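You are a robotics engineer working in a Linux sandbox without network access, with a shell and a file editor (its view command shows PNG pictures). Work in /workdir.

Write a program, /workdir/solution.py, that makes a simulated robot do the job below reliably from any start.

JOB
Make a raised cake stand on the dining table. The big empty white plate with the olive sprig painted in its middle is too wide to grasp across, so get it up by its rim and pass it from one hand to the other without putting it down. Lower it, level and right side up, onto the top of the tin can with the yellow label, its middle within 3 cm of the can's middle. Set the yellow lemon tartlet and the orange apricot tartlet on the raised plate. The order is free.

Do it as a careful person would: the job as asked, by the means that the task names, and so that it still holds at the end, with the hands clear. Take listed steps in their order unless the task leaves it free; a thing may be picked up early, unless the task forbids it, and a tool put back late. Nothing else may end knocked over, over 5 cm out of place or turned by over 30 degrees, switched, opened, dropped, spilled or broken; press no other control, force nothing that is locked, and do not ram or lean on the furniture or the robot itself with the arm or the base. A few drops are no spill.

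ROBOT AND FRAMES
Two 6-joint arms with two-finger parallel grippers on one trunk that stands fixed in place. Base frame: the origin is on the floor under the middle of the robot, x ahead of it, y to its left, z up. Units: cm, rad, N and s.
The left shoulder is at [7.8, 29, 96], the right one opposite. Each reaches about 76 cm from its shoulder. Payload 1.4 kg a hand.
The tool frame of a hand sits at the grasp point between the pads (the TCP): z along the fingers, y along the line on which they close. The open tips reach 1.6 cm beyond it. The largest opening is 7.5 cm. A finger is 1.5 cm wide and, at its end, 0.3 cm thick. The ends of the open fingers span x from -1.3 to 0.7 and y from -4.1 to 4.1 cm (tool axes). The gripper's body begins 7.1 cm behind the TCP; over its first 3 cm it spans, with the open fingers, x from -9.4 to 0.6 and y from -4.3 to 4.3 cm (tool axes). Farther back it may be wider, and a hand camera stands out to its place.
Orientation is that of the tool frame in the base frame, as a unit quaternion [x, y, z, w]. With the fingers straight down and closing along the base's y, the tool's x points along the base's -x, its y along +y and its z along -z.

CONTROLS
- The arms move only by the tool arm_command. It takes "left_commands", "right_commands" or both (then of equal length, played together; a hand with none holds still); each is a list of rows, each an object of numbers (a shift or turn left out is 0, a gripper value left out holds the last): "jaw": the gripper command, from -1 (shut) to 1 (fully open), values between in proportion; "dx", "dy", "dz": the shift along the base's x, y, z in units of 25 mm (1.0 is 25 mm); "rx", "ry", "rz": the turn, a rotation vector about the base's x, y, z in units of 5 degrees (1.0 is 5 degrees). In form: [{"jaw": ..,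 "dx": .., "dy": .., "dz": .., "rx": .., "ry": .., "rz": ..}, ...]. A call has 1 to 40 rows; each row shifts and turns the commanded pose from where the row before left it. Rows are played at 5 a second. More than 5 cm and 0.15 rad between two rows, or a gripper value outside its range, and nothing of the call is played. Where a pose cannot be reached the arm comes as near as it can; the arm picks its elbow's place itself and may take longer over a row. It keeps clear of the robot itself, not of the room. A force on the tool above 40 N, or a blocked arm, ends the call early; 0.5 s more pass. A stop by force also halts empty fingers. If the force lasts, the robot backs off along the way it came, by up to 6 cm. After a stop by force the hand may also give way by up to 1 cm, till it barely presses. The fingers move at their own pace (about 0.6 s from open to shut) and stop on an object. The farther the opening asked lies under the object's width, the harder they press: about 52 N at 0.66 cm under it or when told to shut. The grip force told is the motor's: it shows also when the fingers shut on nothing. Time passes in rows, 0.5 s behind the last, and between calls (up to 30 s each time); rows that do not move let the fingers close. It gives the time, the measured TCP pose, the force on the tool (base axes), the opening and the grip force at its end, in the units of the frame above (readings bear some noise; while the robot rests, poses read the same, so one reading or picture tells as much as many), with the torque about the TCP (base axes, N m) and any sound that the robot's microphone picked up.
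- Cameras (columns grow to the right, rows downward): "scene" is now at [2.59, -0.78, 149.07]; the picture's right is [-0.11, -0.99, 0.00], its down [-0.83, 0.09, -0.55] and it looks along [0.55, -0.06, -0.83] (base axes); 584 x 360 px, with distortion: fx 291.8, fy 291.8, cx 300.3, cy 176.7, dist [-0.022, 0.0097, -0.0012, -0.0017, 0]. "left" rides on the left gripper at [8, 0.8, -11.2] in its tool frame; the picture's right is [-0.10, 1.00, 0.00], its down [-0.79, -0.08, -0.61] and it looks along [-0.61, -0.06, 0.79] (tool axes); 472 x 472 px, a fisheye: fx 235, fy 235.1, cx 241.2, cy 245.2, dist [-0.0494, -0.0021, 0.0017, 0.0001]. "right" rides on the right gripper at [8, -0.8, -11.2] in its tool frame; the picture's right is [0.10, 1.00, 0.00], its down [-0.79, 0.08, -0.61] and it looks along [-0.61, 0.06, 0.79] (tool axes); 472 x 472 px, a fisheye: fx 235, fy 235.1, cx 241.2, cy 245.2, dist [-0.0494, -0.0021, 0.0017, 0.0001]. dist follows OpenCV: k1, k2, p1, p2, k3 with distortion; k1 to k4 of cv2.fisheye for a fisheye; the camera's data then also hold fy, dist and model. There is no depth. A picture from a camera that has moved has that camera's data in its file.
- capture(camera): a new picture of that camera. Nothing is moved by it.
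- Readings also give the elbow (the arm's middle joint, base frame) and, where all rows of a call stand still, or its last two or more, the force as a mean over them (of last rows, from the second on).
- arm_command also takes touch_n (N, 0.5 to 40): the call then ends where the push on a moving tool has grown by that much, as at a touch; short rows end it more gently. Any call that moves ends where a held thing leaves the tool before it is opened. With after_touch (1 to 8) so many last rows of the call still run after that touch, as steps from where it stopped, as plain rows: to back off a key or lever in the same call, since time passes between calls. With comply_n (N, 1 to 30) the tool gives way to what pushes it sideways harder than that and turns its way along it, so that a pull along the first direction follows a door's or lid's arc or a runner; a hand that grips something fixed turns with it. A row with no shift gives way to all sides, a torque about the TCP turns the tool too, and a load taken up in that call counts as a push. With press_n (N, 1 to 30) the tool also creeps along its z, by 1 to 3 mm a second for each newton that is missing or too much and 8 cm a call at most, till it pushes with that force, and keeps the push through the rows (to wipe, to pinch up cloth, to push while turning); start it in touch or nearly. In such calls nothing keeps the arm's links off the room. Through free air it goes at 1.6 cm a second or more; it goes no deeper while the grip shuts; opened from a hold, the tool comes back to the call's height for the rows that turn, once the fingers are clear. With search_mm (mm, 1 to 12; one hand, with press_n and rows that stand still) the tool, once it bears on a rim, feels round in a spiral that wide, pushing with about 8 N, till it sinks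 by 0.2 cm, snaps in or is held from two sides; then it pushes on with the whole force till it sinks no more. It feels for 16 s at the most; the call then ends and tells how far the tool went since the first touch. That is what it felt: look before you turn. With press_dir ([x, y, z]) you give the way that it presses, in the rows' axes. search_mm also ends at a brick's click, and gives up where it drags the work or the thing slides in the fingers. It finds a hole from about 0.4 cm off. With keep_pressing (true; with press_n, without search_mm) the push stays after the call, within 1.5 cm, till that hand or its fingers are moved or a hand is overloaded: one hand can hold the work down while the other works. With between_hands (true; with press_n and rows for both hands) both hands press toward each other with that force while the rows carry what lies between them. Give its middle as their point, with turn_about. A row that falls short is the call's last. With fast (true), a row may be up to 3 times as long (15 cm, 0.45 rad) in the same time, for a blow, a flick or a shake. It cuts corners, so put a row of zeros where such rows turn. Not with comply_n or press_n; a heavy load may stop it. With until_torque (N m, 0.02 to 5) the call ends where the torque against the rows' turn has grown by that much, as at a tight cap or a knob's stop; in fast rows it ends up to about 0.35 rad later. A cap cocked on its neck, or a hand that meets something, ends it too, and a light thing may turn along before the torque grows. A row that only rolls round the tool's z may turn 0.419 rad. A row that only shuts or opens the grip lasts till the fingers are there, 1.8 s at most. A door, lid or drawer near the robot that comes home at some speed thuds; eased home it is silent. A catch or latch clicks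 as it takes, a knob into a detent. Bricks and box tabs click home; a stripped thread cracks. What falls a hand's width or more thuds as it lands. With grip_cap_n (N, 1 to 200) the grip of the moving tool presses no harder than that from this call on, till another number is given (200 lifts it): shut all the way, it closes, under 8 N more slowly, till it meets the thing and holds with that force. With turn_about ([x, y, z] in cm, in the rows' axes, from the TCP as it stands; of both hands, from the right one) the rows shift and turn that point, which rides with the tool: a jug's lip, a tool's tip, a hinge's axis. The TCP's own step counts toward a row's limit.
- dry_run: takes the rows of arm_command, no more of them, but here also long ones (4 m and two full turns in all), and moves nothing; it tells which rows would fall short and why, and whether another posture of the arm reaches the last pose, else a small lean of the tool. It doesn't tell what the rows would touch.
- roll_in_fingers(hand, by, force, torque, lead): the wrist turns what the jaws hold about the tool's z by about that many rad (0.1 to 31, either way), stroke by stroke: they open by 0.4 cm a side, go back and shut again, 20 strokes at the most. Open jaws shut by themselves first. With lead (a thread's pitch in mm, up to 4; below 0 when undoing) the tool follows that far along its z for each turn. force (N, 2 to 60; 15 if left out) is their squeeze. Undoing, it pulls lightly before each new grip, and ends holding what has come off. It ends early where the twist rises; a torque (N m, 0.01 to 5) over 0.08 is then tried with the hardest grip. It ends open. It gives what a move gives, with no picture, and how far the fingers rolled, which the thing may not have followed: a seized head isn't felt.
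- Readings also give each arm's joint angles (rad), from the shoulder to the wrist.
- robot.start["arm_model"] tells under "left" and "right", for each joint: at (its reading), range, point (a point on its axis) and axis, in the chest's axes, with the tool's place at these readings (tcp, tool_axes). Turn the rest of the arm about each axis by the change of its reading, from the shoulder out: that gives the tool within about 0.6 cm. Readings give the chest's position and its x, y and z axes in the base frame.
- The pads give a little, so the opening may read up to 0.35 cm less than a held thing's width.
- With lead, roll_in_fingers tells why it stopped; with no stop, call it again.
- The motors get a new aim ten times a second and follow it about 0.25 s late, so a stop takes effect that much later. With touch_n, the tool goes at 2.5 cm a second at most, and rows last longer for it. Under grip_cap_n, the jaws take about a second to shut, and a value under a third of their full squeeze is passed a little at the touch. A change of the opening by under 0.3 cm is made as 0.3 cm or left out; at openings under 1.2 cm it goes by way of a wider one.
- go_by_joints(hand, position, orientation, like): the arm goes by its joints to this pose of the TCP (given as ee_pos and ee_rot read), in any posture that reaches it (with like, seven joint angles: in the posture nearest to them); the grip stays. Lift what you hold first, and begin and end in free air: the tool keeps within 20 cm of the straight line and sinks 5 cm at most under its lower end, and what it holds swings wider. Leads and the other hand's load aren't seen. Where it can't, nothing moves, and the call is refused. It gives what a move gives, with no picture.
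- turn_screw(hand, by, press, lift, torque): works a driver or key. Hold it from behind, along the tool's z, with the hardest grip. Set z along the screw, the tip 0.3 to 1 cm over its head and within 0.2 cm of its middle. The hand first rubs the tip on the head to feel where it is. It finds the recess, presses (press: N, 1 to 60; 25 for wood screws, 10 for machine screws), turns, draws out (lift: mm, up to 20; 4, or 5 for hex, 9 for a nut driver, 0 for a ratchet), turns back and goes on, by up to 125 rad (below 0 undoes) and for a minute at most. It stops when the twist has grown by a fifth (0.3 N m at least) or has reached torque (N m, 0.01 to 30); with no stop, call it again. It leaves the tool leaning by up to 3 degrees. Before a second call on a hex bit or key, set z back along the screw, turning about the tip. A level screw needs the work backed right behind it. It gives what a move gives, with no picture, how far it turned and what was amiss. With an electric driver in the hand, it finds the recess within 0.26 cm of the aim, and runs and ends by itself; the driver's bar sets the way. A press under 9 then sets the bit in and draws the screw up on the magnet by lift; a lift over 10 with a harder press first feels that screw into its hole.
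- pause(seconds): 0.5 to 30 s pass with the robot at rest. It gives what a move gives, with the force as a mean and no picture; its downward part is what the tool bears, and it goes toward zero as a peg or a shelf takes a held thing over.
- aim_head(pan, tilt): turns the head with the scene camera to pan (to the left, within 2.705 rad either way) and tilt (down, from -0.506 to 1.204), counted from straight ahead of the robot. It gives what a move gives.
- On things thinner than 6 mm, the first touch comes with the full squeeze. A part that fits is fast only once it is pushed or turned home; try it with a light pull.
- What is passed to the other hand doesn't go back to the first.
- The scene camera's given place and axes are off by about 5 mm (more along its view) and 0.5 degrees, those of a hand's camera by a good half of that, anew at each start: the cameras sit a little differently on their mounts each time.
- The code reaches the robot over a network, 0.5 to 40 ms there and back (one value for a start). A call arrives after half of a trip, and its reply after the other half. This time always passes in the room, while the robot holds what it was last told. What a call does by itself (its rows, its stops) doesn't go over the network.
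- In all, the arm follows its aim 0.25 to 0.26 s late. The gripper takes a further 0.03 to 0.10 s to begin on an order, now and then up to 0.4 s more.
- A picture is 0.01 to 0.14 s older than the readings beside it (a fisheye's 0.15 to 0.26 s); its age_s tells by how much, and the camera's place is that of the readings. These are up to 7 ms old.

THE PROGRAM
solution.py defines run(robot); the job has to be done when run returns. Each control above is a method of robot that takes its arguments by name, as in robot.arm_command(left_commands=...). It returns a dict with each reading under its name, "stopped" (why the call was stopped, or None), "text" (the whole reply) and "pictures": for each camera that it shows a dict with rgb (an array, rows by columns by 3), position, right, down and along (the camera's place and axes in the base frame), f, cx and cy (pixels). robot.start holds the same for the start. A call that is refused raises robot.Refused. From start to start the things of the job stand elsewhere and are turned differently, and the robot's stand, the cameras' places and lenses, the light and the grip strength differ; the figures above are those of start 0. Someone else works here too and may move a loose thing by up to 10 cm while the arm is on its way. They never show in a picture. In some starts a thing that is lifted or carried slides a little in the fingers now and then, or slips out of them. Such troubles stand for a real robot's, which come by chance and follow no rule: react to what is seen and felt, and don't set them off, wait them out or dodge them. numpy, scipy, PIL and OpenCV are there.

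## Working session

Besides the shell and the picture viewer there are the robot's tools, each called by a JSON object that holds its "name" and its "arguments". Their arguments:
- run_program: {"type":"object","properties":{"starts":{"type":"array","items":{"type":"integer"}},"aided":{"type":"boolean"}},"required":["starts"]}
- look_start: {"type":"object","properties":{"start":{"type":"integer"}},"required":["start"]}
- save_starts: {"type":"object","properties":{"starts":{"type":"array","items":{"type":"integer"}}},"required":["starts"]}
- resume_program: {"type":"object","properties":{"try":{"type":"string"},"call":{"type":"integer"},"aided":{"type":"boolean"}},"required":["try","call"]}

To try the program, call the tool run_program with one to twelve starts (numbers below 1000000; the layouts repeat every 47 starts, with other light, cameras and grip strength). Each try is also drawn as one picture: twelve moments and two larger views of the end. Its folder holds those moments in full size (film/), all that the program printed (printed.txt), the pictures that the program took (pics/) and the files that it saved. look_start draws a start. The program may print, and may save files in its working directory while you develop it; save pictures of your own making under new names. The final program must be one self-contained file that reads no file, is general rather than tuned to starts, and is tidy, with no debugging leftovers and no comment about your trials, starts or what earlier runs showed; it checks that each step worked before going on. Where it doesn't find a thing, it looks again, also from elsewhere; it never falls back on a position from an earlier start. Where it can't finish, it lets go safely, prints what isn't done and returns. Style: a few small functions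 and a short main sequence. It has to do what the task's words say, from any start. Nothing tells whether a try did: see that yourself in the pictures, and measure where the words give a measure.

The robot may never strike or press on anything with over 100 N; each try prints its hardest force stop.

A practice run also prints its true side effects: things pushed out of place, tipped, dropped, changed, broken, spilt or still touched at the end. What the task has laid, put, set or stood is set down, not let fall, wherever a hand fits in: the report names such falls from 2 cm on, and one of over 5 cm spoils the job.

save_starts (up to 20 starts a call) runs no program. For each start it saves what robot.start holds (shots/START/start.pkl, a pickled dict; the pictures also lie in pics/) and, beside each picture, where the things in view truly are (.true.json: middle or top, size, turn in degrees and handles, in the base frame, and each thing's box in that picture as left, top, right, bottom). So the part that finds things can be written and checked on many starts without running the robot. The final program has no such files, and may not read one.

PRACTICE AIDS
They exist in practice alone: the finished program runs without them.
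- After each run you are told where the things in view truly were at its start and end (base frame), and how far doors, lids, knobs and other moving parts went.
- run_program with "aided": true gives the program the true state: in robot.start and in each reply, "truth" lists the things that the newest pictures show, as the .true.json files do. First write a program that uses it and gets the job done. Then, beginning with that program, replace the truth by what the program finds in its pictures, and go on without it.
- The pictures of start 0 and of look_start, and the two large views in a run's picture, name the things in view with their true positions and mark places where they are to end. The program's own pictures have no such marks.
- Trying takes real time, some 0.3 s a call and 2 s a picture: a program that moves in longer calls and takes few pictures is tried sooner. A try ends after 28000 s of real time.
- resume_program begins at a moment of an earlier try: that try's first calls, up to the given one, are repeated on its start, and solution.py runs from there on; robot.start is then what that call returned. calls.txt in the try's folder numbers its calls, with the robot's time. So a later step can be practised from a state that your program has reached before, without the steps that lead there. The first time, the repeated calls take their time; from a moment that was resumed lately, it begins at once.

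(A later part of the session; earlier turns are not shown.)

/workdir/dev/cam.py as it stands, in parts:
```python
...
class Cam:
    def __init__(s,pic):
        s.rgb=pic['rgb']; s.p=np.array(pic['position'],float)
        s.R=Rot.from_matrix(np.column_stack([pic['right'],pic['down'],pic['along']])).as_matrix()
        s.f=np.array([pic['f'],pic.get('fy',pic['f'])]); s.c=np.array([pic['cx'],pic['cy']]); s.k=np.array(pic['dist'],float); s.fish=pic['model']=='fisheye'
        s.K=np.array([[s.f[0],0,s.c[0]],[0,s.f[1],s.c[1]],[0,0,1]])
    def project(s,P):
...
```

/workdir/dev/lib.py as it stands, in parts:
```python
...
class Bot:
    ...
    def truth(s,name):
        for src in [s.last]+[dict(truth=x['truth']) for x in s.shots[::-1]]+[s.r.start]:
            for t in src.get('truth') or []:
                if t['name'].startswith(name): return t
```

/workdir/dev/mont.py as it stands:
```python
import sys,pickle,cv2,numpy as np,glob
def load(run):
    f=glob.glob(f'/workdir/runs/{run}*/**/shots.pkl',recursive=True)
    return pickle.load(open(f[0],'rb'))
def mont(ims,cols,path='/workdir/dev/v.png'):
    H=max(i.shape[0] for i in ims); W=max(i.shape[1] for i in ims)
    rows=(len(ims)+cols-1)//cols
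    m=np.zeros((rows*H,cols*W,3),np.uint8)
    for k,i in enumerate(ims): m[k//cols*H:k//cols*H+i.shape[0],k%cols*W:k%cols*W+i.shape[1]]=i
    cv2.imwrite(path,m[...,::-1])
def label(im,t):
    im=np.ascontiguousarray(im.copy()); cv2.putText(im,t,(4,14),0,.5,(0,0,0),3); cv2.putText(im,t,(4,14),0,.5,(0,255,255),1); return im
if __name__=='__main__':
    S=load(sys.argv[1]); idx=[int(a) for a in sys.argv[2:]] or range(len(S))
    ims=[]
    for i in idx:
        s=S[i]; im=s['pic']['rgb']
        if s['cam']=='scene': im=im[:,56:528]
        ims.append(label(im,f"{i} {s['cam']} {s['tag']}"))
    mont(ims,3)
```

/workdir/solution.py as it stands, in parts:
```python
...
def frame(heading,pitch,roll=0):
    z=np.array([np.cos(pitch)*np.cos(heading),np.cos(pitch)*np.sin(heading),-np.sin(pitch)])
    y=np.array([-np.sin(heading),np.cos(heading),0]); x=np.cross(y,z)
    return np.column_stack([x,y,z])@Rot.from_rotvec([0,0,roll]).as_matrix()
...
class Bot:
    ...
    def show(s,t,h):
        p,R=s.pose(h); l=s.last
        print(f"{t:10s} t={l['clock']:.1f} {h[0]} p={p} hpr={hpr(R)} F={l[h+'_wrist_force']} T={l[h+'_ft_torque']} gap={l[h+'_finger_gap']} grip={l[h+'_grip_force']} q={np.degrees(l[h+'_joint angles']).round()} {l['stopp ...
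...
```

{"name": "run_program", "arguments": {"starts": [1,2,3,6,10,12,19,27,28,29,31,43], "aided": true}}

```text
start 1: the program ran to its end; ended at 27 s after 16 calls; force stops 0; side effects: none; picture: runs/009_start1/film.png
truly, at the start (base frame, cm): dinner plate middle [53.4, -36.4, 77.4], turned -7.0 degrees; can of fruit middle [74.0, 1.9, 82.2], turned 41.0 degrees; lemon tartlet middle [53.4, -3.2, 78.1], turned 130.0 degrees; apricot tartlet middle [59.8, 18.6, 78.8], turned 121.0 degrees
truly, at the end (base frame, cm): dinner plate middle [53.4, -36.4, 77.4], turned -7.0 degrees; can of fruit middle [74.0, 1.9, 82.2], turned 41.0 degrees; lemon tartlet middle [53.4, -3.2, 78.1], turned 130.0 degrees; apricot tartlet middle [59.8, 18.6, 78.8], turned 121.0 degrees; wire napkin holder middle [83.0, 39.5, 81.1], turned 166.0 degrees; white napkin middle [83.0, 39.4, 77.8], its own corners [[92.3, 45.0, 77.7], [91.7, 45.2, 77.8], [91.7, 44.7, 77.9], [91.8, 44.5, 78.0]], 27% lying open; flower jug middle [95.1, 24.6, 86.6], turned 130.0 degrees; flower bunch middle [96.9, 22.5, 101.9], turned 180.0 degrees

start 2: the program ran to its end; ended at 26 s after 16 calls; force stops 0; side effects: none; picture: runs/009_start2/film.png
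truly, at the start (base frame, cm): dinner plate middle [54.5, -32.6, 77.4], turned 150.0 degrees; can of fruit middle [64.5, -7.2, 82.2], turned -56.0 degrees; lemon tartlet middle [48.9, 5.2, 78.1], turned -108.0 degrees; apricot tartlet middle [71.3, 18.5, 78.8], turned -79.0 degrees
truly, at the end (base frame, cm): dinner plate middle [54.5, -32.6, 77.4], turned 150.0 degrees; can of fruit middle [64.5, -7.2, 82.2], turned -56.0 degrees; lemon tartlet middle [48.9, 5.2, 78.1], turned -108.0 degrees; apricot tartlet middle [71.3, 18.5, 78.8], turned -79.0 degrees; flower jug middle [95.1, 29.6, 86.6], turned 130.0 degrees; wire napkin holder middle [83.0, 44.5, 81.1], turned 166.0 degrees; white napkin middle [83.0, 44.4, 77.8], its own corners [[92.3, 50.0, 77.7], [91.7, 50.2, 77.8], [91.7, 49.7, 77.9], [91.8, 49.5, 78.0]], 27% lying open; flower bunch middle [96.9, 27.5, 101.9], turned 180.0 degrees

start 3: the program ran to its end; ended at 26 s after 16 calls; force stops 0; side effects: none; picture: runs/009_start3/film.png
truly, at the start (base frame, cm): dinner plate middle [53.9, -34.8, 77.4], turned 21.0 degrees; can of fruit middle [76.2, 4.2, 82.2], turned 69.0 degrees; lemon tartlet middle [62.3, 8.6, 78.1], turned 84.0 degrees; apricot tartlet middle [70.7, 19.4, 78.8], turned 123.0 degrees
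truly, at the end (base frame, cm): dinner plate middle [53.9, -34.8, 77.4], turned 21.0 degrees; can of fruit middle [76.2, 4.2, 82.2], turned 69.0 degrees; lemon tartlet middle [62.3, 8.6, 78.1], turned 84.0 degrees; apricot tartlet middle [70.7, 19.4, 78.8], turned 123.0 degrees; wire napkin holder middle [83.0, 44.5, 81.1], turned 166.0 degrees; flower jug middle [95.1, 29.6, 86.6], turned 130.0 degrees; white napkin middle [83.0, 44.4, 77.8], its own corners [[92.3, 50.0, 77.7], [91.7, 50.2, 77.8], [91.7, 49.7, 77.9], [91.8, 49.5, 78.0]], 27% lying open; flower bunch middle [96.9, 27.5, 101.9], turned 180.0 degrees

start 6: the program ran to its end; ended at 24 s after 16 calls; force stops 0; side effects: none; picture: runs/009_start6/film.png
truly, at the start (base frame, cm): dinner plate middle [62.3, -15.7, 77.4], turned 53.0 degrees; can of fruit middle [71.0, 10.1, 82.2], turned -70.0 degrees; lemon tartlet middle [40.4, 11.3, 78.1], turned 85.0 degrees; apricot tartlet middle [45.0, 26.5, 78.8], turned 27.0 degrees; wire napkin holder middle [34.3, 54.8, 81.1], turned -149.0 degrees; white napkin middle [34.3, 54.8, 77.8], its own corners [[37.0, 65.3, 77.7], [36.4, 65.0, 77.8], [36.8, 64.7, 77.9], [37.0, 64.6, 78.0]], 27% lying open
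truly, at the end (base frame, cm): dinner plate middle [62.3, -15.7, 77.4], turned 53.0 degrees; can of fruit middle [71.0, 10.1, 82.2], turned -70.0 degrees; lemon tartlet middle [40.4, 11.3, 78.1], turned 85.0 degrees; apricot tartlet middle [45.0, 26.5, 78.8], turned 27.0 degrees; flower jug middle [53.4, 52.9, 86.6], turned 175.0 degrees; wire napkin holder middle [34.3, 54.8, 81.1], turned -149.0 degrees; white napkin middle [34.3, 54.8, 77.8], its own corners [[37.0, 65.3, 77.7], [36.4, 65.0, 77.8], [36.8, 64.7, 77.9], [37.0, 64.6, 78.0]], 27% lying open; flower bunch middle [56.1, 52.7, 101.9], turned -135.0 degrees

start 10: the program ran to its end; ended at 22 s after 14 calls; force stops 0; side effects: none; picture: runs/009_start10/film.png
truly, at the start (base frame, cm): dinner plate middle [61.9, -16.9, 77.4], turned -103.0 degrees; can of fruit middle [59.2, 12.3, 82.2], turned -96.0 degrees; lemon tartlet middle [59.5, 26.1, 78.1], turned 89.0 degrees; apricot tartlet middle [71.7, 21.2, 78.8], turned 49.0 degrees
truly, at the end (base frame, cm): dinner plate middle [61.9, -16.9, 77.4], turned -103.0 degrees; can of fruit middle [59.2, 12.3, 82.2], turned -96.0 degrees; lemon tartlet middle [59.5, 26.1, 78.1], turned 89.0 degrees; apricot tartlet middle [71.7, 21.2, 78.8], turned 49.0 degrees; flower jug middle [95.1, 34.6, 86.6], turned 130.0 degrees; flower bunch middle [96.9, 32.5, 101.9], turned 180.0 degrees; wire napkin holder middle [83.0, 49.5, 81.1], turned 166.0 degrees; white napkin middle [83.0, 49.4, 77.8], its own corners [[92.3, 55.0, 77.7], [91.7, 55.2, 77.8], [91.7, 54.7, 77.9], [91.8, 54.5, 78.0]], 27% lying open

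start 12: the program ran to its end; ended at 26 s after 16 calls; force stops 0; side effects: none; picture: runs/009_start12/film.png
truly, at the start (base frame, cm): dinner plate middle [53.7, -33.1, 77.4], turned 164.0 degrees; can of fruit middle [79.5, -12.0, 82.2], turned -172.0 degrees; lemon tartlet middle [49.6, 11.7, 78.1], turned 35.0 degrees; apricot tartlet middle [71.5, 9.8, 78.8], turned 26.0 degrees
truly, at the end (base frame, cm): dinner plate middle [53.7, -33.1, 77.4], turned 164.0 degrees; can of fruit middle [79.5, -12.0, 82.2], turned -172.0 degrees; lemon tartlet middle [49.6, 11.7, 78.1], turned 35.0 degrees; apricot tartlet middle [71.5, 9.8, 78.8], turned 26.0 degrees; flower jug middle [95.1, 29.6, 86.6], turned 130.0 degrees; flower bunch middle [96.9, 27.5, 101.9], turned 180.0 degrees; wire napkin holder middle [83.0, 44.5, 81.1], turned 166.0 degrees; white napkin middle [83.0, 44.4, 77.8], its own corners [[92.3, 50.0, 77.7], [91.7, 50.2, 77.8], [91.7, 49.7, 77.9], [91.8, 49.5, 78.0]], 27% lying open

start 19: the program ran to its end; ended at 26 s after 14 calls; force stops 0; side effects: none; picture: runs/009_start19/film.png
truly, at the start (base frame, cm): dinner plate middle [32.1, -1.4, 77.4], turned 59.0 degrees; can of fruit middle [63.0, 1.6, 82.2], turned 33.0 degrees; lemon tartlet middle [54.3, 13.4, 78.1], turned -143.0 degrees; apricot tartlet middle [73.1, 9.1, 78.8], turned -130.0 degrees
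truly, at the end (base frame, cm): dinner plate middle [32.1, -1.4, 77.4], turned 59.0 degrees; can of fruit middle [63.0, 1.6, 82.2], turned 33.0 degrees; lemon tartlet middle [54.3, 13.4, 78.1], turned -143.0 degrees; apricot tartlet middle [73.1, 9.1, 78.8], turned -130.0 degrees; flower jug middle [95.3, 3.2, 86.6], turned 85.0 degrees; flower bunch middle [95.1, 0.5, 101.9], turned 135.0 degrees; wire napkin holder middle [97.2, 22.3, 81.1], turned 121.0 degrees; white napkin middle [97.2, 22.3, 77.8], its own corners [[107.7, 19.6, 77.7], [107.5, 20.2, 77.8], [107.1, 19.8, 77.9], [107.0, 19.6, 78.0]], 27% lying open

start 27: the program ran to its end; ended at 23 s after 14 calls; force stops 0; side effects: none; picture: runs/009_start27/film.png
truly, at the start (base frame, cm): dinner plate middle [56.8, -39.4, 77.4], turned 2.0 degrees; can of fruit middle [59.6, 6.2, 82.2], turned 78.0 degrees; lemon tartlet middle [59.6, 23.0, 78.1], turned 159.0 degrees; apricot tartlet middle [80.4, 11.7, 78.8], turned 74.0 degrees
truly, at the end (base frame, cm): dinner plate middle [56.8, -39.4, 77.4], turned 2.0 degrees; can of fruit middle [59.6, 6.2, 82.2], turned 78.0 degrees; lemon tartlet middle [59.6, 23.0, 78.1], turned 159.0 degrees; apricot tartlet middle [80.4, 11.7, 78.8], turned 74.0 degrees; flower jug middle [95.1, 29.6, 86.6], turned 130.0 degrees; flower bunch middle [96.9, 27.5, 101.9], turned 180.0 degrees; wire napkin holder middle [83.0, 44.5, 81.1], turned 166.0 degrees; white napkin middle [83.0, 44.4, 77.8], its own corners [[92.3, 50.0, 77.7], [91.7, 50.2, 77.8], [91.7, 49.7, 77.9], [91.8, 49.5, 78.0]], 27% lying open

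start 28: the program ran to its end; ended at 26 s after 14 calls; force stops 0; side effects: none; picture: runs/009_start28/film.png
truly, at the start (base frame, cm): dinner plate middle [54.6, -41.1, 77.4], turned -52.0 degrees; can of fruit middle [75.4, -14.9, 82.2], turned -79.0 degrees; lemon tartlet middle [49.1, 3.4, 78.1], turned -107.0 degrees; apricot tartlet middle [75.8, 11.1, 78.8], turned 51.0 degrees
truly, at the end (base frame, cm): dinner plate middle [54.6, -41.1, 77.4], turned -52.0 degrees; can of fruit middle [75.4, -14.9, 82.2], turned -79.0 degrees; lemon tartlet middle [49.1, 3.4, 78.1], turned -107.0 degrees; apricot tartlet middle [75.8, 11.1, 78.8], turned 51.0 degrees; flower jug middle [95.1, 29.6, 86.6], turned 130.0 degrees; flower bunch middle [96.9, 27.5, 101.9], turned 180.0 degrees; wire napkin holder middle [83.0, 44.5, 81.1], turned 166.0 degrees; white napkin middle [83.0, 44.4, 77.8], its own corners [[92.3, 50.0, 77.7], [91.7, 50.2, 77.8], [91.7, 49.7, 77.9], [91.8, 49.5, 78.0]], 27% lying open

start 29: the program ran to its end; ended at 24 s after 14 calls; force stops 0; side effects: none; picture: runs/009_start29/film.png
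truly, at the start (base frame, cm): dinner plate middle [59.7, -23.2, 77.4], turned -47.0 degrees; can of fruit middle [56.0, 2.3, 82.2], turned 91.0 degrees; lemon tartlet middle [65.7, 6.7, 78.1], turned 128.0 degrees; apricot tartlet middle [58.9, 28.2, 78.8], turned -91.0 degrees
truly, at the end (base frame, cm): dinner plate middle [59.7, -23.2, 77.4], turned -47.0 degrees; can of fruit middle [56.0, 2.3, 82.2], turned 91.0 degrees; lemon tartlet middle [65.7, 6.7, 78.1], turned 128.0 degrees; apricot tartlet middle [58.9, 28.2, 78.8], turned -91.0 degrees; wire napkin holder middle [83.0, 44.5, 81.1], turned 166.0 degrees; white napkin middle [83.0, 44.5, 77.8], its own corners [[92.3, 50.0, 77.7], [91.7, 50.2, 77.8], [91.7, 49.7, 77.9], [91.8, 49.5, 78.0]], 27% lying open; flower jug middle [95.1, 29.6, 86.6], turned 130.0 degrees

start 31: the program ran to its end; ended at 27 s after 16 calls; force stops 0; side effects: none; picture: runs/009_start31/film.png
truly, at the start (base frame, cm): dinner plate middle [33.9, 0.8, 77.4], turned -148.0 degrees; can of fruit middle [55.9, -15.4, 82.2], turned -95.0 degrees; lemon tartlet middle [60.0, 25.8, 78.1], turned 156.0 degrees; apricot tartlet middle [58.8, 4.3, 78.8], turned 147.0 degrees
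truly, at the end (base frame, cm): dinner plate middle [33.9, 0.8, 77.4], turned -148.0 degrees; can of fruit middle [55.9, -15.4, 82.2], turned -95.0 degrees; lemon tartlet middle [60.0, 25.8, 78.1], turned 156.0 degrees; apricot tartlet middle [58.8, 4.3, 78.8], turned 147.0 degrees; flower jug middle [95.3, 3.2, 86.6], turned 85.0 degrees; flower bunch middle [95.1, 0.5, 101.9], turned 135.0 degrees

start 43: the program ran to its end; ended at 26 s after 16 calls; force stops 0; side effects: none; picture: runs/009_start43/film.png
truly, at the start (base frame, cm): dinner plate middle [52.1, -28.5, 77.4], turned -21.0 degrees; can of fruit middle [65.8, -4.2, 82.2], turned 111.0 degrees; lemon tartlet middle [53.4, -0.5, 78.1], turned -74.0 degrees; apricot tartlet middle [60.2, 21.2, 78.8], turned -179.0 degrees
truly, at the end (base frame, cm): dinner plate middle [52.1, -28.5, 77.4], turned -21.0 degrees; can of fruit middle [65.8, -4.2, 82.2], turned 111.0 degrees; lemon tartlet middle [53.4, -0.5, 78.1], turned -74.0 degrees; apricot tartlet middle [60.2, 21.2, 78.8], turned -179.0 degrees; wire napkin holder middle [78.0, 39.5, 81.1], turned 166.0 degrees; white napkin middle [78.0, 39.5, 77.8], its own corners [[87.3, 45.0, 77.7], [86.7, 45.2, 77.8], [86.7, 44.7, 77.9], [86.8, 44.5, 78.0]], 27% lying open; flower jug middle [90.1, 24.6, 86.6], turned 130.0 degrees; flower bunch middle [91.9, 22.5, 101.9], turned 180.0 degrees
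```

```bash
cd /workdir; for r in runs/009_*; do echo $r $(cat $r/plan.txt); done; cat > dev/t3.py <<'E'
import sys,time; sys.path.insert(0,'/workdir/dev')
from mont import *; from cam import *
rows=[[],[],[],[],[],[]]
for f in sorted(glob.glob('/workdir/runs/009_*/shots.pkl')):
    S=pickle.load(open(f,'rb')); T={t['name'][:3]:np.array(t['centre']) for s in S for t in s['truth']}
    c=Cam(S[0]['pic'])
    def crop(c,P,w):
        u=c.project(P); return cv2.resize(cv2.getRectSubPix(c.rgb,(w,w),(float(u[0]),float(u[1]))),(120,120),interpolation=cv2.INTER_CUBIC)
    rows[0].append(crop(c,T['lem'],34)); rows[1].append(crop(c,T['apr'],34)); rows[2].append(crop(c,T['can'],70))
    for k,n in ((3,'lem'),(4,'apr')):
        s=[s for s in S if s['tag'].startswith(n)][-1]; rows[k].append(crop(Cam(s['pic']),T[n],130))
mont(sum(rows,[]),12)
E
python3 dev/t3.py
```

```text
runs/009_start1 lemon 0 56 9.0 5.3 apricot 0 56 9.0 8.1
runs/009_start10 lemon 0 56 2.6 9.5 apricot 10 40 1.0 2.7
runs/009_start12 lemon 0 56 9.0 15.8 apricot 0 36 2.5 1.9
runs/009_start19 lemon 0 56 3.8 12.0 apricot -10 36 0.4 -0.1
runs/009_start2 lemon 0 56 9.0 13.5 apricot 0 44 9.0 1.5
runs/009_start27 lemon 0 56 5.5 9.1 apricot 0 36 3.6 -6.2
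runs/009_start28 lemon 0 56 9.0 12.5 apricot 0 36 9.0 -1.8
runs/009_start29 lemon -40 36 -0.5 2.5 apricot 0 56 9.0 10.2
runs/009_start3 lemon 0 56 5.5 2.9 apricot 0 44 3.9 2.2
runs/009_start31 lemon 0 56 9.0 9.0 apricot 0 56 8.2 4.4
runs/009_start43 lemon 0 56 3.7 6.8 apricot 0 56 9.0 8.2
runs/009_start6 lemon 0 56 6.8 23.8 apricot 0 56 6.8 23.8
```

View /workdir/dev/v.png

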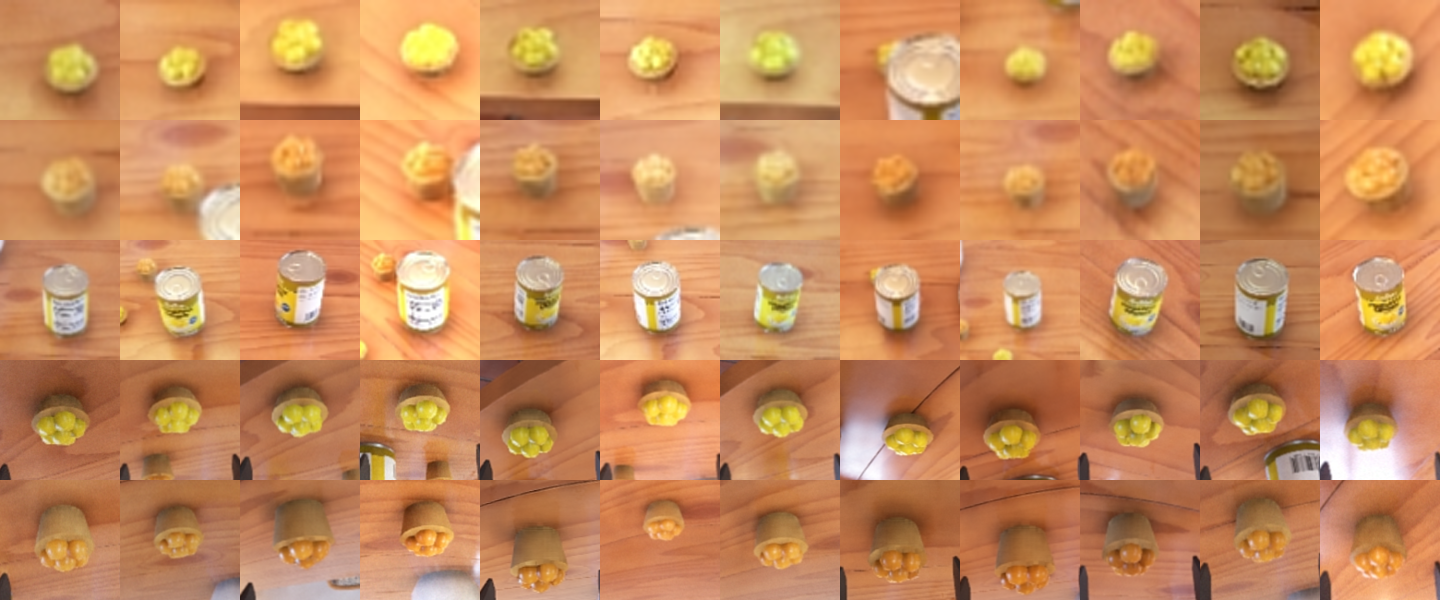

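```bash
cd /workdir
cat > dev/t4.py <<'E'
import sys,time; sys.path.insert(0,'/workdir/dev')
from mont import *; from cam import *
def yel(rgb):
    L=np.log(cv2.GaussianBlur(rgb.astype(np.float32),(0,0),.8)+12); return 2*L[...,1]-L[...,0]-L[...,2]
ims=[];h=[]
for f in sorted(glob.glob('/workdir/runs/009_*/shots.pkl')):
    S=pickle.load(open(f,'rb')); T={t['name'][:3]:np.array(t['centre']) for s in S for t in s['truth']}
    c=Cam(S[0]['pic']); g=np.mgrid[100:15:-.4,60:-60:-.4]; uv=c.project(np.stack([g[0],g[1],0*g[0]+78],-1)).astype(np.float32)
    Y=cv2.remap(yel(c.rgb),uv[...,0],uv[...,1],cv2.INTER_LINEAR)
    Y8=np.clip(Y*100+100,0,255).astype(np.uint8); D=Y-(cv2.medianBlur(Y8,41).astype(float)-100)/100
    ims.append(np.dstack([np.clip(D*400+80,0,255).astype(np.uint8)]*3))
    s=[s for s in S if s['tag'].startswith('apr')][-1]; c=Cam(s['pic']); u=c.project(T['apr'])
    Y=cv2.getRectSubPix(yel(c.rgb),(150,106),(float(u[0]),float(u[1]))); h.append(cv2.resize(np.dstack([np.clip((Y-np.median(Y))*250+80,0,255).astype(np.uint8)]*3),None,fx=2,fy=2))
mont(ims+h[:8],4)
E
python3 dev/t4.py
```

```text
(no output)
```

View /workdir/dev/v.png

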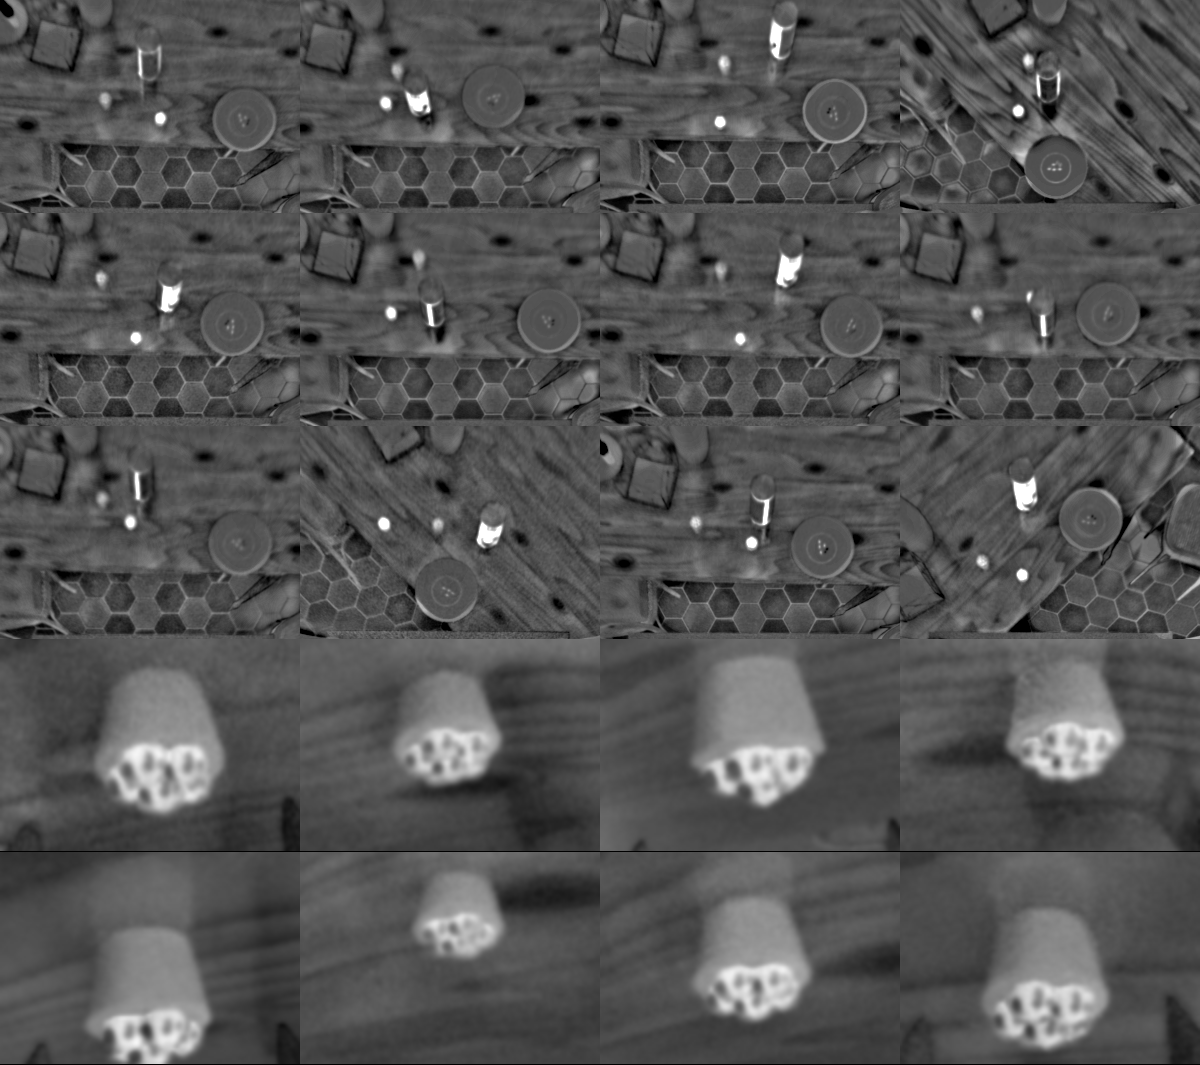

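```bash
cd /workdir; mkdir -p src
cat > src/a_base.py <<'E'
"""Builds a cake stand: plate up by its rim, from hand to hand, onto the can, two tartlets on it.

Units are cm, rad and N, in the robot's base frame.
"""
from collections import namedtuple

import cv2
import numpy as np
from scipy.ndimage import maximum_filter
from scipy.optimize import least_squares
from scipy.spatial.transform import Rotation

deg = np.radians
UP = np.array([0.0, 0.0, 1.0])
DINING_HEIGHT = 76.0            # first guess of the table's top; the plate's outline gives the real one

# All things are round: rings of (radius, height), counted from the middle of their foot.
SHAPES = {
    "plate": np.array([(7.0, 0.0), (12.42, 1.45), (12.42, 1.8)]),
    "can": np.array([(4.25, 0.0), (4.25, 11.5)]),
    "lemon": np.array([(1.7, 0.0), (2.3, 1.9), (1.75, 2.75), (0.6, 3.2)]),
    "apricot": np.array([(1.7, 0.0), (2.3, 3.3), (1.75, 4.15), (0.6, 4.6)]),
}
TARTLETS = ("lemon", "apricot")

Seen = namedtuple("Seen", "foot axis quality")


class Trouble(Exception):
    """A step did not work out."""


def unit(v):
    return v / np.linalg.norm(v, axis=-1, keepdims=True)


def bearing(angle):
    return np.array([np.cos(angle), np.sin(angle), 0.0])


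def apart(a, b):
    """Horizontal distance."""
    return float(np.hypot(a[0] - b[0], a[1] - b[1]))


def turn(vector):
    return Rotation.from_rotvec(vector).as_matrix()


def tipping(axis):
    """The shortest turn that takes the vertical to this axis."""
    return turn(np.cross(UP, axis) / np.sinc(tilt(axis) / np.pi))


def tilt(axis):
    return float(np.arccos(np.clip(axis[2], -1, 1)))

E
cat > src/b_vision.py <<'E'

# ---------------------------------------------------------------- seeing

class View:
    """A picture with its camera, and the colour measures that tell the things from the wood."""

    def __init__(self, picture):
        self.rgb = picture["rgb"].astype(np.float32)
        self.place = np.array(picture["position"], float)
        self.axes = Rotation.from_matrix(np.column_stack([picture[k] for k in ("right", "down", "along")])).as_matrix()
        self.focal = np.array([picture["f"], picture.get("fy", picture["f"])])
        self.centre = np.array([picture["cx"], picture["cy"]])
        self.dist = picture.get("dist", np.zeros(5))
        self.fisheye = picture.get("model") == "fisheye"
        smooth = cv2.GaussianBlur(self.rgb, (0, 0), 0.7)
        r, g, b = np.moveaxis(np.log(smooth + 12), 2, 0)
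        self.yellow, self.red, self.light = 2 * g - r - b, r - g, smooth.max(axis=2)

    def project(self, points):
        x, y, z = np.moveaxis((points - self.place) @ self.axes, -1, 0)
        if self.fisheye:
            off = np.hypot(x, y) + 1e-9
            angle = np.arctan2(off, z)
            gain = angle * np.polyval([*self.dist[::-1], 1], angle ** 2) / off
            u, v = x * gain, y * gain
        else:
            k1, k2, p1, p2, k3 = self.dist
            x, y = x / np.maximum(z, 1), y / np.maximum(z, 1)
            r2 = x * x + y * y
            gain = np.polyval([k3, k2, k1, 1], r2)
            u = x * gain + 2 * p1 * x * y + p2 * (r2 + 2 * x * x)
            v = y * gain + 2 * p2 * x * y + p1 * (r2 + 2 * y * y)
        return np.stack([u, v], -1) * self.focal + self.centre

    def at(self, image, points):
        """The image's values where these points of the room show."""
        return sample(image, self.project(points))

    def likeness(self, name, near):
        """An image that is about 1 on this kind of thing and 0 or less on what lies around it."""
        if name == "plate":
            white = np.median(self.at(self.rgb, ring_points([(4, 0.4), (7, 0.4), (9, 0.9)]) + near), axis=0)
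            return 1 - np.linalg.norm(self.rgb - white, axis=2) / 70
        around = ring_points([(r, 0) for r in ((9, 12, 15) if name == "can" else (4.5, 5.5, 7))]) + near
        lit = self.at(self.light, around) > 0.6 * np.percentile(self.at(self.light, around), 75)
        if name == "can":
            wood = np.percentile(self.at(self.red, around)[lit], 60) if lit.any() else 0.4
            return (wood - self.red) / 0.2
        ground = np.median(self.at(self.yellow, around)[lit]) if lit.any() else 0.0
        return (self.yellow - ground) / 0.3


def sample(image, pixels):
    flat = pixels.reshape(-1, 2).astype(np.float32)
    rows = np.resize(flat, (len(flat) // 1000 + 1, 1000, 2))
    values = cv2.remap(image, rows, None, cv2.INTER_LINEAR, borderMode=cv2.BORDER_CONSTANT)
    return values.reshape(-1, *image.shape[2:])[:len(flat)].reshape(pixels.shape[:-1] + image.shape[2:])


def ring_points(rings, count=72):
    angle = np.linspace(0, 2 * np.pi, count, endpoint=False)
    return np.vstack([np.column_stack([r * np.cos(angle), r * np.sin(angle), np.full(count, z)]) for r, z in rings])


def outline(view, name, foot, axis, count=120):
    """Evenly spaced points of a thing, in its own frame, that lie on its outline in this view."""
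    body = ring_points(SHAPES[name])
    pixels = view.project(body @ tipping(axis).T + foot)
    loop = cv2.convexHull(pixels.astype(np.float32), returnPoints=False)[:, 0]
    loop = np.append(loop, loop[0])
    run = np.append(0, np.cumsum(np.linalg.norm(np.diff(pixels[loop], axis=0), axis=1)))
    steps = np.linspace(0, run[-1], count, endpoint=False)
    return np.column_stack([np.interp(steps, run, c) for c in body[loop].T])


def edges_along(view, image, pixels, outward, reach):
    """For each outline pixel: how far outward the image drops, and whether it clearly does."""
    steps = np.arange(-reach - 2, reach + 2.1, 0.5)
    spots = pixels[:, None] + steps[:, None] * outward[:, None]
    profile = sample(image, spots)
    capped = np.clip(profile, 0, 1)
    drop = capped[:, 1:-7] - capped[:, 7:-1] + 0.1 * np.tanh(profile[:, 2:-6] - profile[:, 6:-2])
    best = drop.argmax(axis=1)
    rows, window = np.arange(len(pixels))[:, None], best[:, None] + np.arange(8)
    slope = np.maximum(-np.diff(profile, axis=1), 0)[rows, window] ** 2 + 1e-9
    unhidden = sample(view.light, spots)[rows, window].min(axis=1) > 0.3 * np.median(view.light)
    return (slope * (steps[window] + 0.25)).sum(axis=1) / slope.sum(axis=1), (drop.max(axis=1) > 0.3) & unhidden


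def fit(view, name, foot, axis=UP, reach=8, standing=False):
    """Fits a thing's outline to the picture. Only the plate may tilt; a standing thing keeps its height."""
    start = np.append(foot, axis[:2] / axis[2])
    free = np.array([1, 1, not standing, name == "plate", name == "plate"], float)
    pose = lambda d: ((start + d * free)[:3], unit(np.append((start + d * free)[3:], 1)))
    change = np.zeros(5)
    for width in (reach, 0.6 * reach, 4, 3, 2):
        body = outline(view, name, *pose(change))
        shown = lambda d: view.project(body @ tipping(pose(d)[1]).T + pose(d)[0])
        pixels = shown(change)
        outward = unit((np.roll(pixels, -1, 0) - np.roll(pixels, 1, 0))[:, ::-1] * [1, -1])
        offset, clear = edges_along(view, view.likeness(name, pose(change)[0]), pixels, outward, width)
        misses = lambda d: (((shown(d) - pixels) * outward).sum(axis=1) - offset)[clear]
        for scale in (max(width / 4, 0.7), 0.7):
            change = least_squares(lambda d: np.append(misses(d), d * [0.1, 0.1, 0.1, 1, 1]), change,
                                   loss="cauchy", f_scale=scale, x_scale=[1, 1, 1, 0.05, 0.05]).x
    return Seen(*pose(change), np.sum(np.abs(misses(change)) < (1.5 if view.fisheye else 0.9)) / len(body))


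def spots_like(view, name, image, centre, span, count=4):
    """The places on a level square round centre where the thing's outline holds most of the image."""
    shape, step = SHAPES[name], 1.5 if name == "plate" else 0.8
    ticks = np.arange(-span, span + 0.1, step)
    feet = centre + np.stack(np.meshgrid(ticks, ticks, [0.0], indexing="ij"), -1)[:, :, 0]
    middle = shape[-1, 1] / 2 * UP
    sight = unit(feet + middle - view.place)[:, :, None]
    across = unit(np.cross(sight, UP))
    angle = np.linspace(0, 2 * np.pi, 12, endpoint=False)[:, None] + 0.1
    ways = np.cos(angle) * across + np.sin(angle) * np.cross(sight, across)
    flat = ways * [1, 1, 0]
    ring = shape[np.argmax(np.linalg.norm(flat, axis=-1)[..., None] * shape[:, 0] + ways[..., 2:] * shape[:, 1], -1)]
    border = ring[..., :1] * unit(flat) + ring[..., 1:] * UP - middle
    value = lambda offsets: view.at(image, feet[:, :, None] + middle + offsets)
    inside = (value(0.35 * border) + value(0.75 * border)).mean(axis=-1) / 2
    outside = np.sort(value(border + 1.3 * ways), axis=-1)
    score = inside - outside[..., 3 if name in TARTLETS else 0:].mean(axis=-1)
    peaks = score == maximum_filter(score, size=int(2 * shape[:, 0].max() / step) | 1)
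    order = np.argsort(-score[peaks])[:count]
    return list(zip(feet[peaks][order], score[peaks][order]))


def paleness(view):
    """About 1 on what is much less red than the wood, 0 on the wood."""
    lit = view.light > 0.8 * np.median(view.light)
    return np.clip((np.percentile(view.red[lit], 60) - view.red) / 0.25, 0, 1) * lit


def find_plate(view, centre, span):
    """The plate with the olive sprig, with its foot near the height of centre."""
    for foot, _ in spots_like(view, "plate", paleness(view), centre, span):
        seen = fit(view, "plate", foot, reach=20 if view.fisheye else 8)
        shade = view.at(view.light, ring_points([(r, 0.4) for r in np.arange(0.5, 4, 0.3)]) + seen.foot)
        if seen.quality > 0.4 and abs(seen.foot[2] - centre[2]) < 6 and shade.min() < 0.9 * shade.max():
            return seen
    return None


def find_can(view, centre, span):
    """The can: a pale upright cylinder with yellow on it."""
    for foot, score in spots_like(view, "can", paleness(view), centre, span, count=6):
        seen = fit(view, "can", foot, reach=16 if view.fisheye else 5, standing=not view.fisheye)
        label = view.at(view.yellow, ring_points([(3.8, z) for z in (2, 4, 6)]) + seen.foot)
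        if score > 0.25 and seen.quality > 0.3 and np.percentile(label, 97) > np.median(view.yellow) + 0.4:
            return seen
    return None


def covered(view, name, seen, points):
    """Whether these points show within a thing's outline."""
    border = view.project(outline(view, name, seen.foot, seen.axis) @ tipping(seen.axis).T + seen.foot)
    return [cv2.pointPolygonTest(border.astype(np.float32), tuple(p), True) > -1 for p in view.project(points)]


def find_tartlet(view, name, centre, span, can=None):
    """A tartlet: a small yellow spot; the lemon one is much less red than the apricot one."""
    top = ring_points([(r, SHAPES[name][-1, 1] - 0.7) for r in (0.4, 0.8, 1.2)], 12)
    for foot, score in spots_like(view, name, view.yellow, centre, span, count=8):
        if score < 0.13 or (can and covered(view, "can", can, np.array([foot + 2 * UP]))[0]):
            continue
        seen = fit(view, name, foot, reach=12 if view.fisheye else 3, standing=not view.fisheye)
        ground = ring_points([(5, 0), (7, 0)]) + seen.foot
        yellow = np.median(view.at(view.yellow, top + seen.foot)) - np.median(view.at(view.yellow, ground))
        red = np.median(view.at(view.red, top + seen.foot))
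        view.debug = (score, seen.quality, yellow, red)
        if yellow > 0.15 and seen.quality > 0.35 and (red < 0.22) == (name == "lemon") and red < 0.7:
            return seen
    return None


def find_edge(view, plate):
    """The table's edge nearest the robot, as (inward direction, its distance from the origin)."""
    green = np.log(view.rgb[..., 1] + 12)
    along, depth = np.arange(-45, 45.0), np.arange(3, 50, 0.3)
    best = (0.0, None, None)
    for angle in deg(np.arange(-70, 70.1, 1.0)):
        inward = bearing(angle)
        points = plate - depth[:, None, None] * inward + along[:, None] * bearing(angle + np.pi / 2)
        shade = view.at(green, points)
        on_wood = view.at(view.light, points + 1.5 * inward) > 0.85 * np.median(view.light)
        drop = (np.clip(shade[:-4] - shade[4:], -0.3, 0.3) * on_wood[2:-2]).mean(axis=1) - 0.002 * depth[2:-2]
        if drop.max() > best[0]:
            best = (drop.max(), inward, plate @ inward - depth[2 + drop.argmax()])
    view.debug = best[0]
    return best[1:]

E
cat > dev/tv.py <<'E'
import sys,time; sys.path.insert(0,'/workdir/dev')
from mont import *
exec(open('/workdir/src/a_base.py').read()+open('/workdir/src/b_vision.py').read())
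np.set_printoptions(precision=1, suppress=True)
def feet(truth):
    return {t['name'][:3]:np.array(t['centre'])-[0,0,t['size'][2]/2] for t in truth if 'size' in t}
KEY={'lemon':'lem','apricot':'apr','can':'can','plate':'din'}
def survey(pic,T,tag):
    t0=time.time(); v=View(pic); out=f'{tag:>4}'
    e=lambda s,k: 'NONE' if s is None else (f'{s.foot-T[k]} q{s.quality:.2f}' if k in T else '?')
    p=find_plate(v,np.array([55,-10,76.]),50); out+=' P'+e(p,'din')
    if p is None: print(out); return
    mid=np.array([60,5,p.foot[2]]); c=find_can(v,mid,40); out+=' C'+e(c,'can')
    for n in TARTLETS:
        v.debug=(0,0,0,0); s=find_tartlet(v,n,mid,40,c); out+=f' {n[0].upper()}'+e(s,KEY[n])+' s%.2f y%.2f r%.2f'%(v.debug[0],*v.debug[2:])
    n,o=find_edge(v,p.foot); out+=f' edge {np.degrees(np.arctan2(n[1],n[0])):.0f} {o:.1f} in {p.foot@n-o:.1f} s{v.debug:.2f} {time.time()-t0:.1f}s'
    print(out.replace('  ',' '))
if __name__=='__main__':
  for f in sorted(glob.glob('/workdir/runs/009_*/shots.pkl')):
    S=pickle.load(open(f,'rb')); T=feet([t for s in S for t in s['truth']])
    survey(S[0]['pic'],T,f.split('start')[1].split('/')[0])
E
python3 dev/tv.py
```

```text
  1 P[-1.8 -0.5 0.9] q1.00 C[-1.6 -1.1 1. ] q0.82 L[-1.4 -0.6 0.9] q0.78 s0.57 y0.71 r0.07 A[-1.4 -1.3 0.9] q0.64 s0.19 y0.23 r0.26 edge -2 43.3 in 9.6 s0.22 0.7s
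 10 P[-1. -0.1 0.6] q1.00 C[-1. -0.4 0.6] q0.91 L[-1.2 -0.5 0.6] q0.88 s0.54 y0.68 r0.11 ANONE s0.18 y0.12 r0.24 edge -1 44.1 in 17.1 s0.27 0.6s
 12 P[0.6 0.3 1.8] q1.00 C[0.4 0.2 1.9] q0.88 L[ 0.3 -0.  1.8] q0.53 s0.53 y0.70 r0.09 A[-0.  0.  1.8] q0.61 s0.25 y0.32 r0.33 edge -1 45.3 in 9.6 s0.22 0.6s
  19 PNONE
  2 P[0.3 0.6 1.3] q1.00 C[0.2 0.4 1.4] q0.82 L[0.3 0.4 1.3] q0.68 s0.56 y0.79 r0.09 ANONE s0.21 y-0.05 r0.32 edge -1 44.8 in 10.5 s0.23 0.8s
 27 P[-0.6 0.7 1.1] q1.00 C[-0.5 0.4 1.2] q0.78 L[-0.2 0.6 1.1] q0.57 s0.48 y0.52 r0.09 ANONE s0.18 y0.20 r0.15 edge -1 44.6 in 12.3 s0.20 0.8s
 28 P[ 0.4 0.8 -0.1] q1.00 C[ 0.5 0.5 -0.1] q0.87 L[ 0.8 0.6 -0.1] q0.68 s0.48 y0.69 r0.00 ANONE s0.18 y0.19 r0.13 edge -2 45.6 in 10.8 s0.22 0.7s
 29 P[-0.6 0.6 1.1] q1.00 C[-0.4 0.4 1.1] q0.78 LNONE s0.18 y0.12 r0.14 A[-1.2 -0.2 1.1] q0.57 s0.22 y0.31 r0.42 edge -1 44.1 in 15.3 s0.27 0.7s
  3 P[-1.4 -0.5 1. ] q1.00 C[-1.7 -0.8 1.1] q0.82 L[-1.5 -0.8 1. ] q0.93 s0.47 y0.53 r0.10 A[-2.8 -1.2 1. ] q0.48 s0.17 y0.23 r0.30 edge -1 42.9 in 10.2 s0.22 0.7s
 31 P[0.3 0.7 0.5] q1.00 C[-0.1 0.6 0.6] q0.89 L[0.5 0.5 0.5] q0.89 s0.65 y0.86 r0.12 A[-0.3 0.5 0.5] q0.43 s0.20 y0.28 r0.40 edge -1 18.5 in 15.6 s0.17 0.7s
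 43 P[-0.9 0.1 0.9] q1.00 C[-0.9 -0.1 0.9] q0.80 L[-0.9 0.1 0.9] q0.76 s0.64 y0.82 r0.09 A[-1. -0.4 0.9] q0.49 s0.24 y0.32 r0.31 edge -2 39.2 in 12.9 s0.22 0.6s
  6 P[-0.6 -0.1 1.2] q0.98 C[-0.7 -0.3 1.2] q0.78 L[-0.6 -0.2 1.2] q0.84 s0.68 y0.85 r0.09 A[-0.6 -0.5 1.2] q0.52 s0.27 y0.33 r0.29 edge 43 25.7 in 8.7 s0.21 0.7s
```

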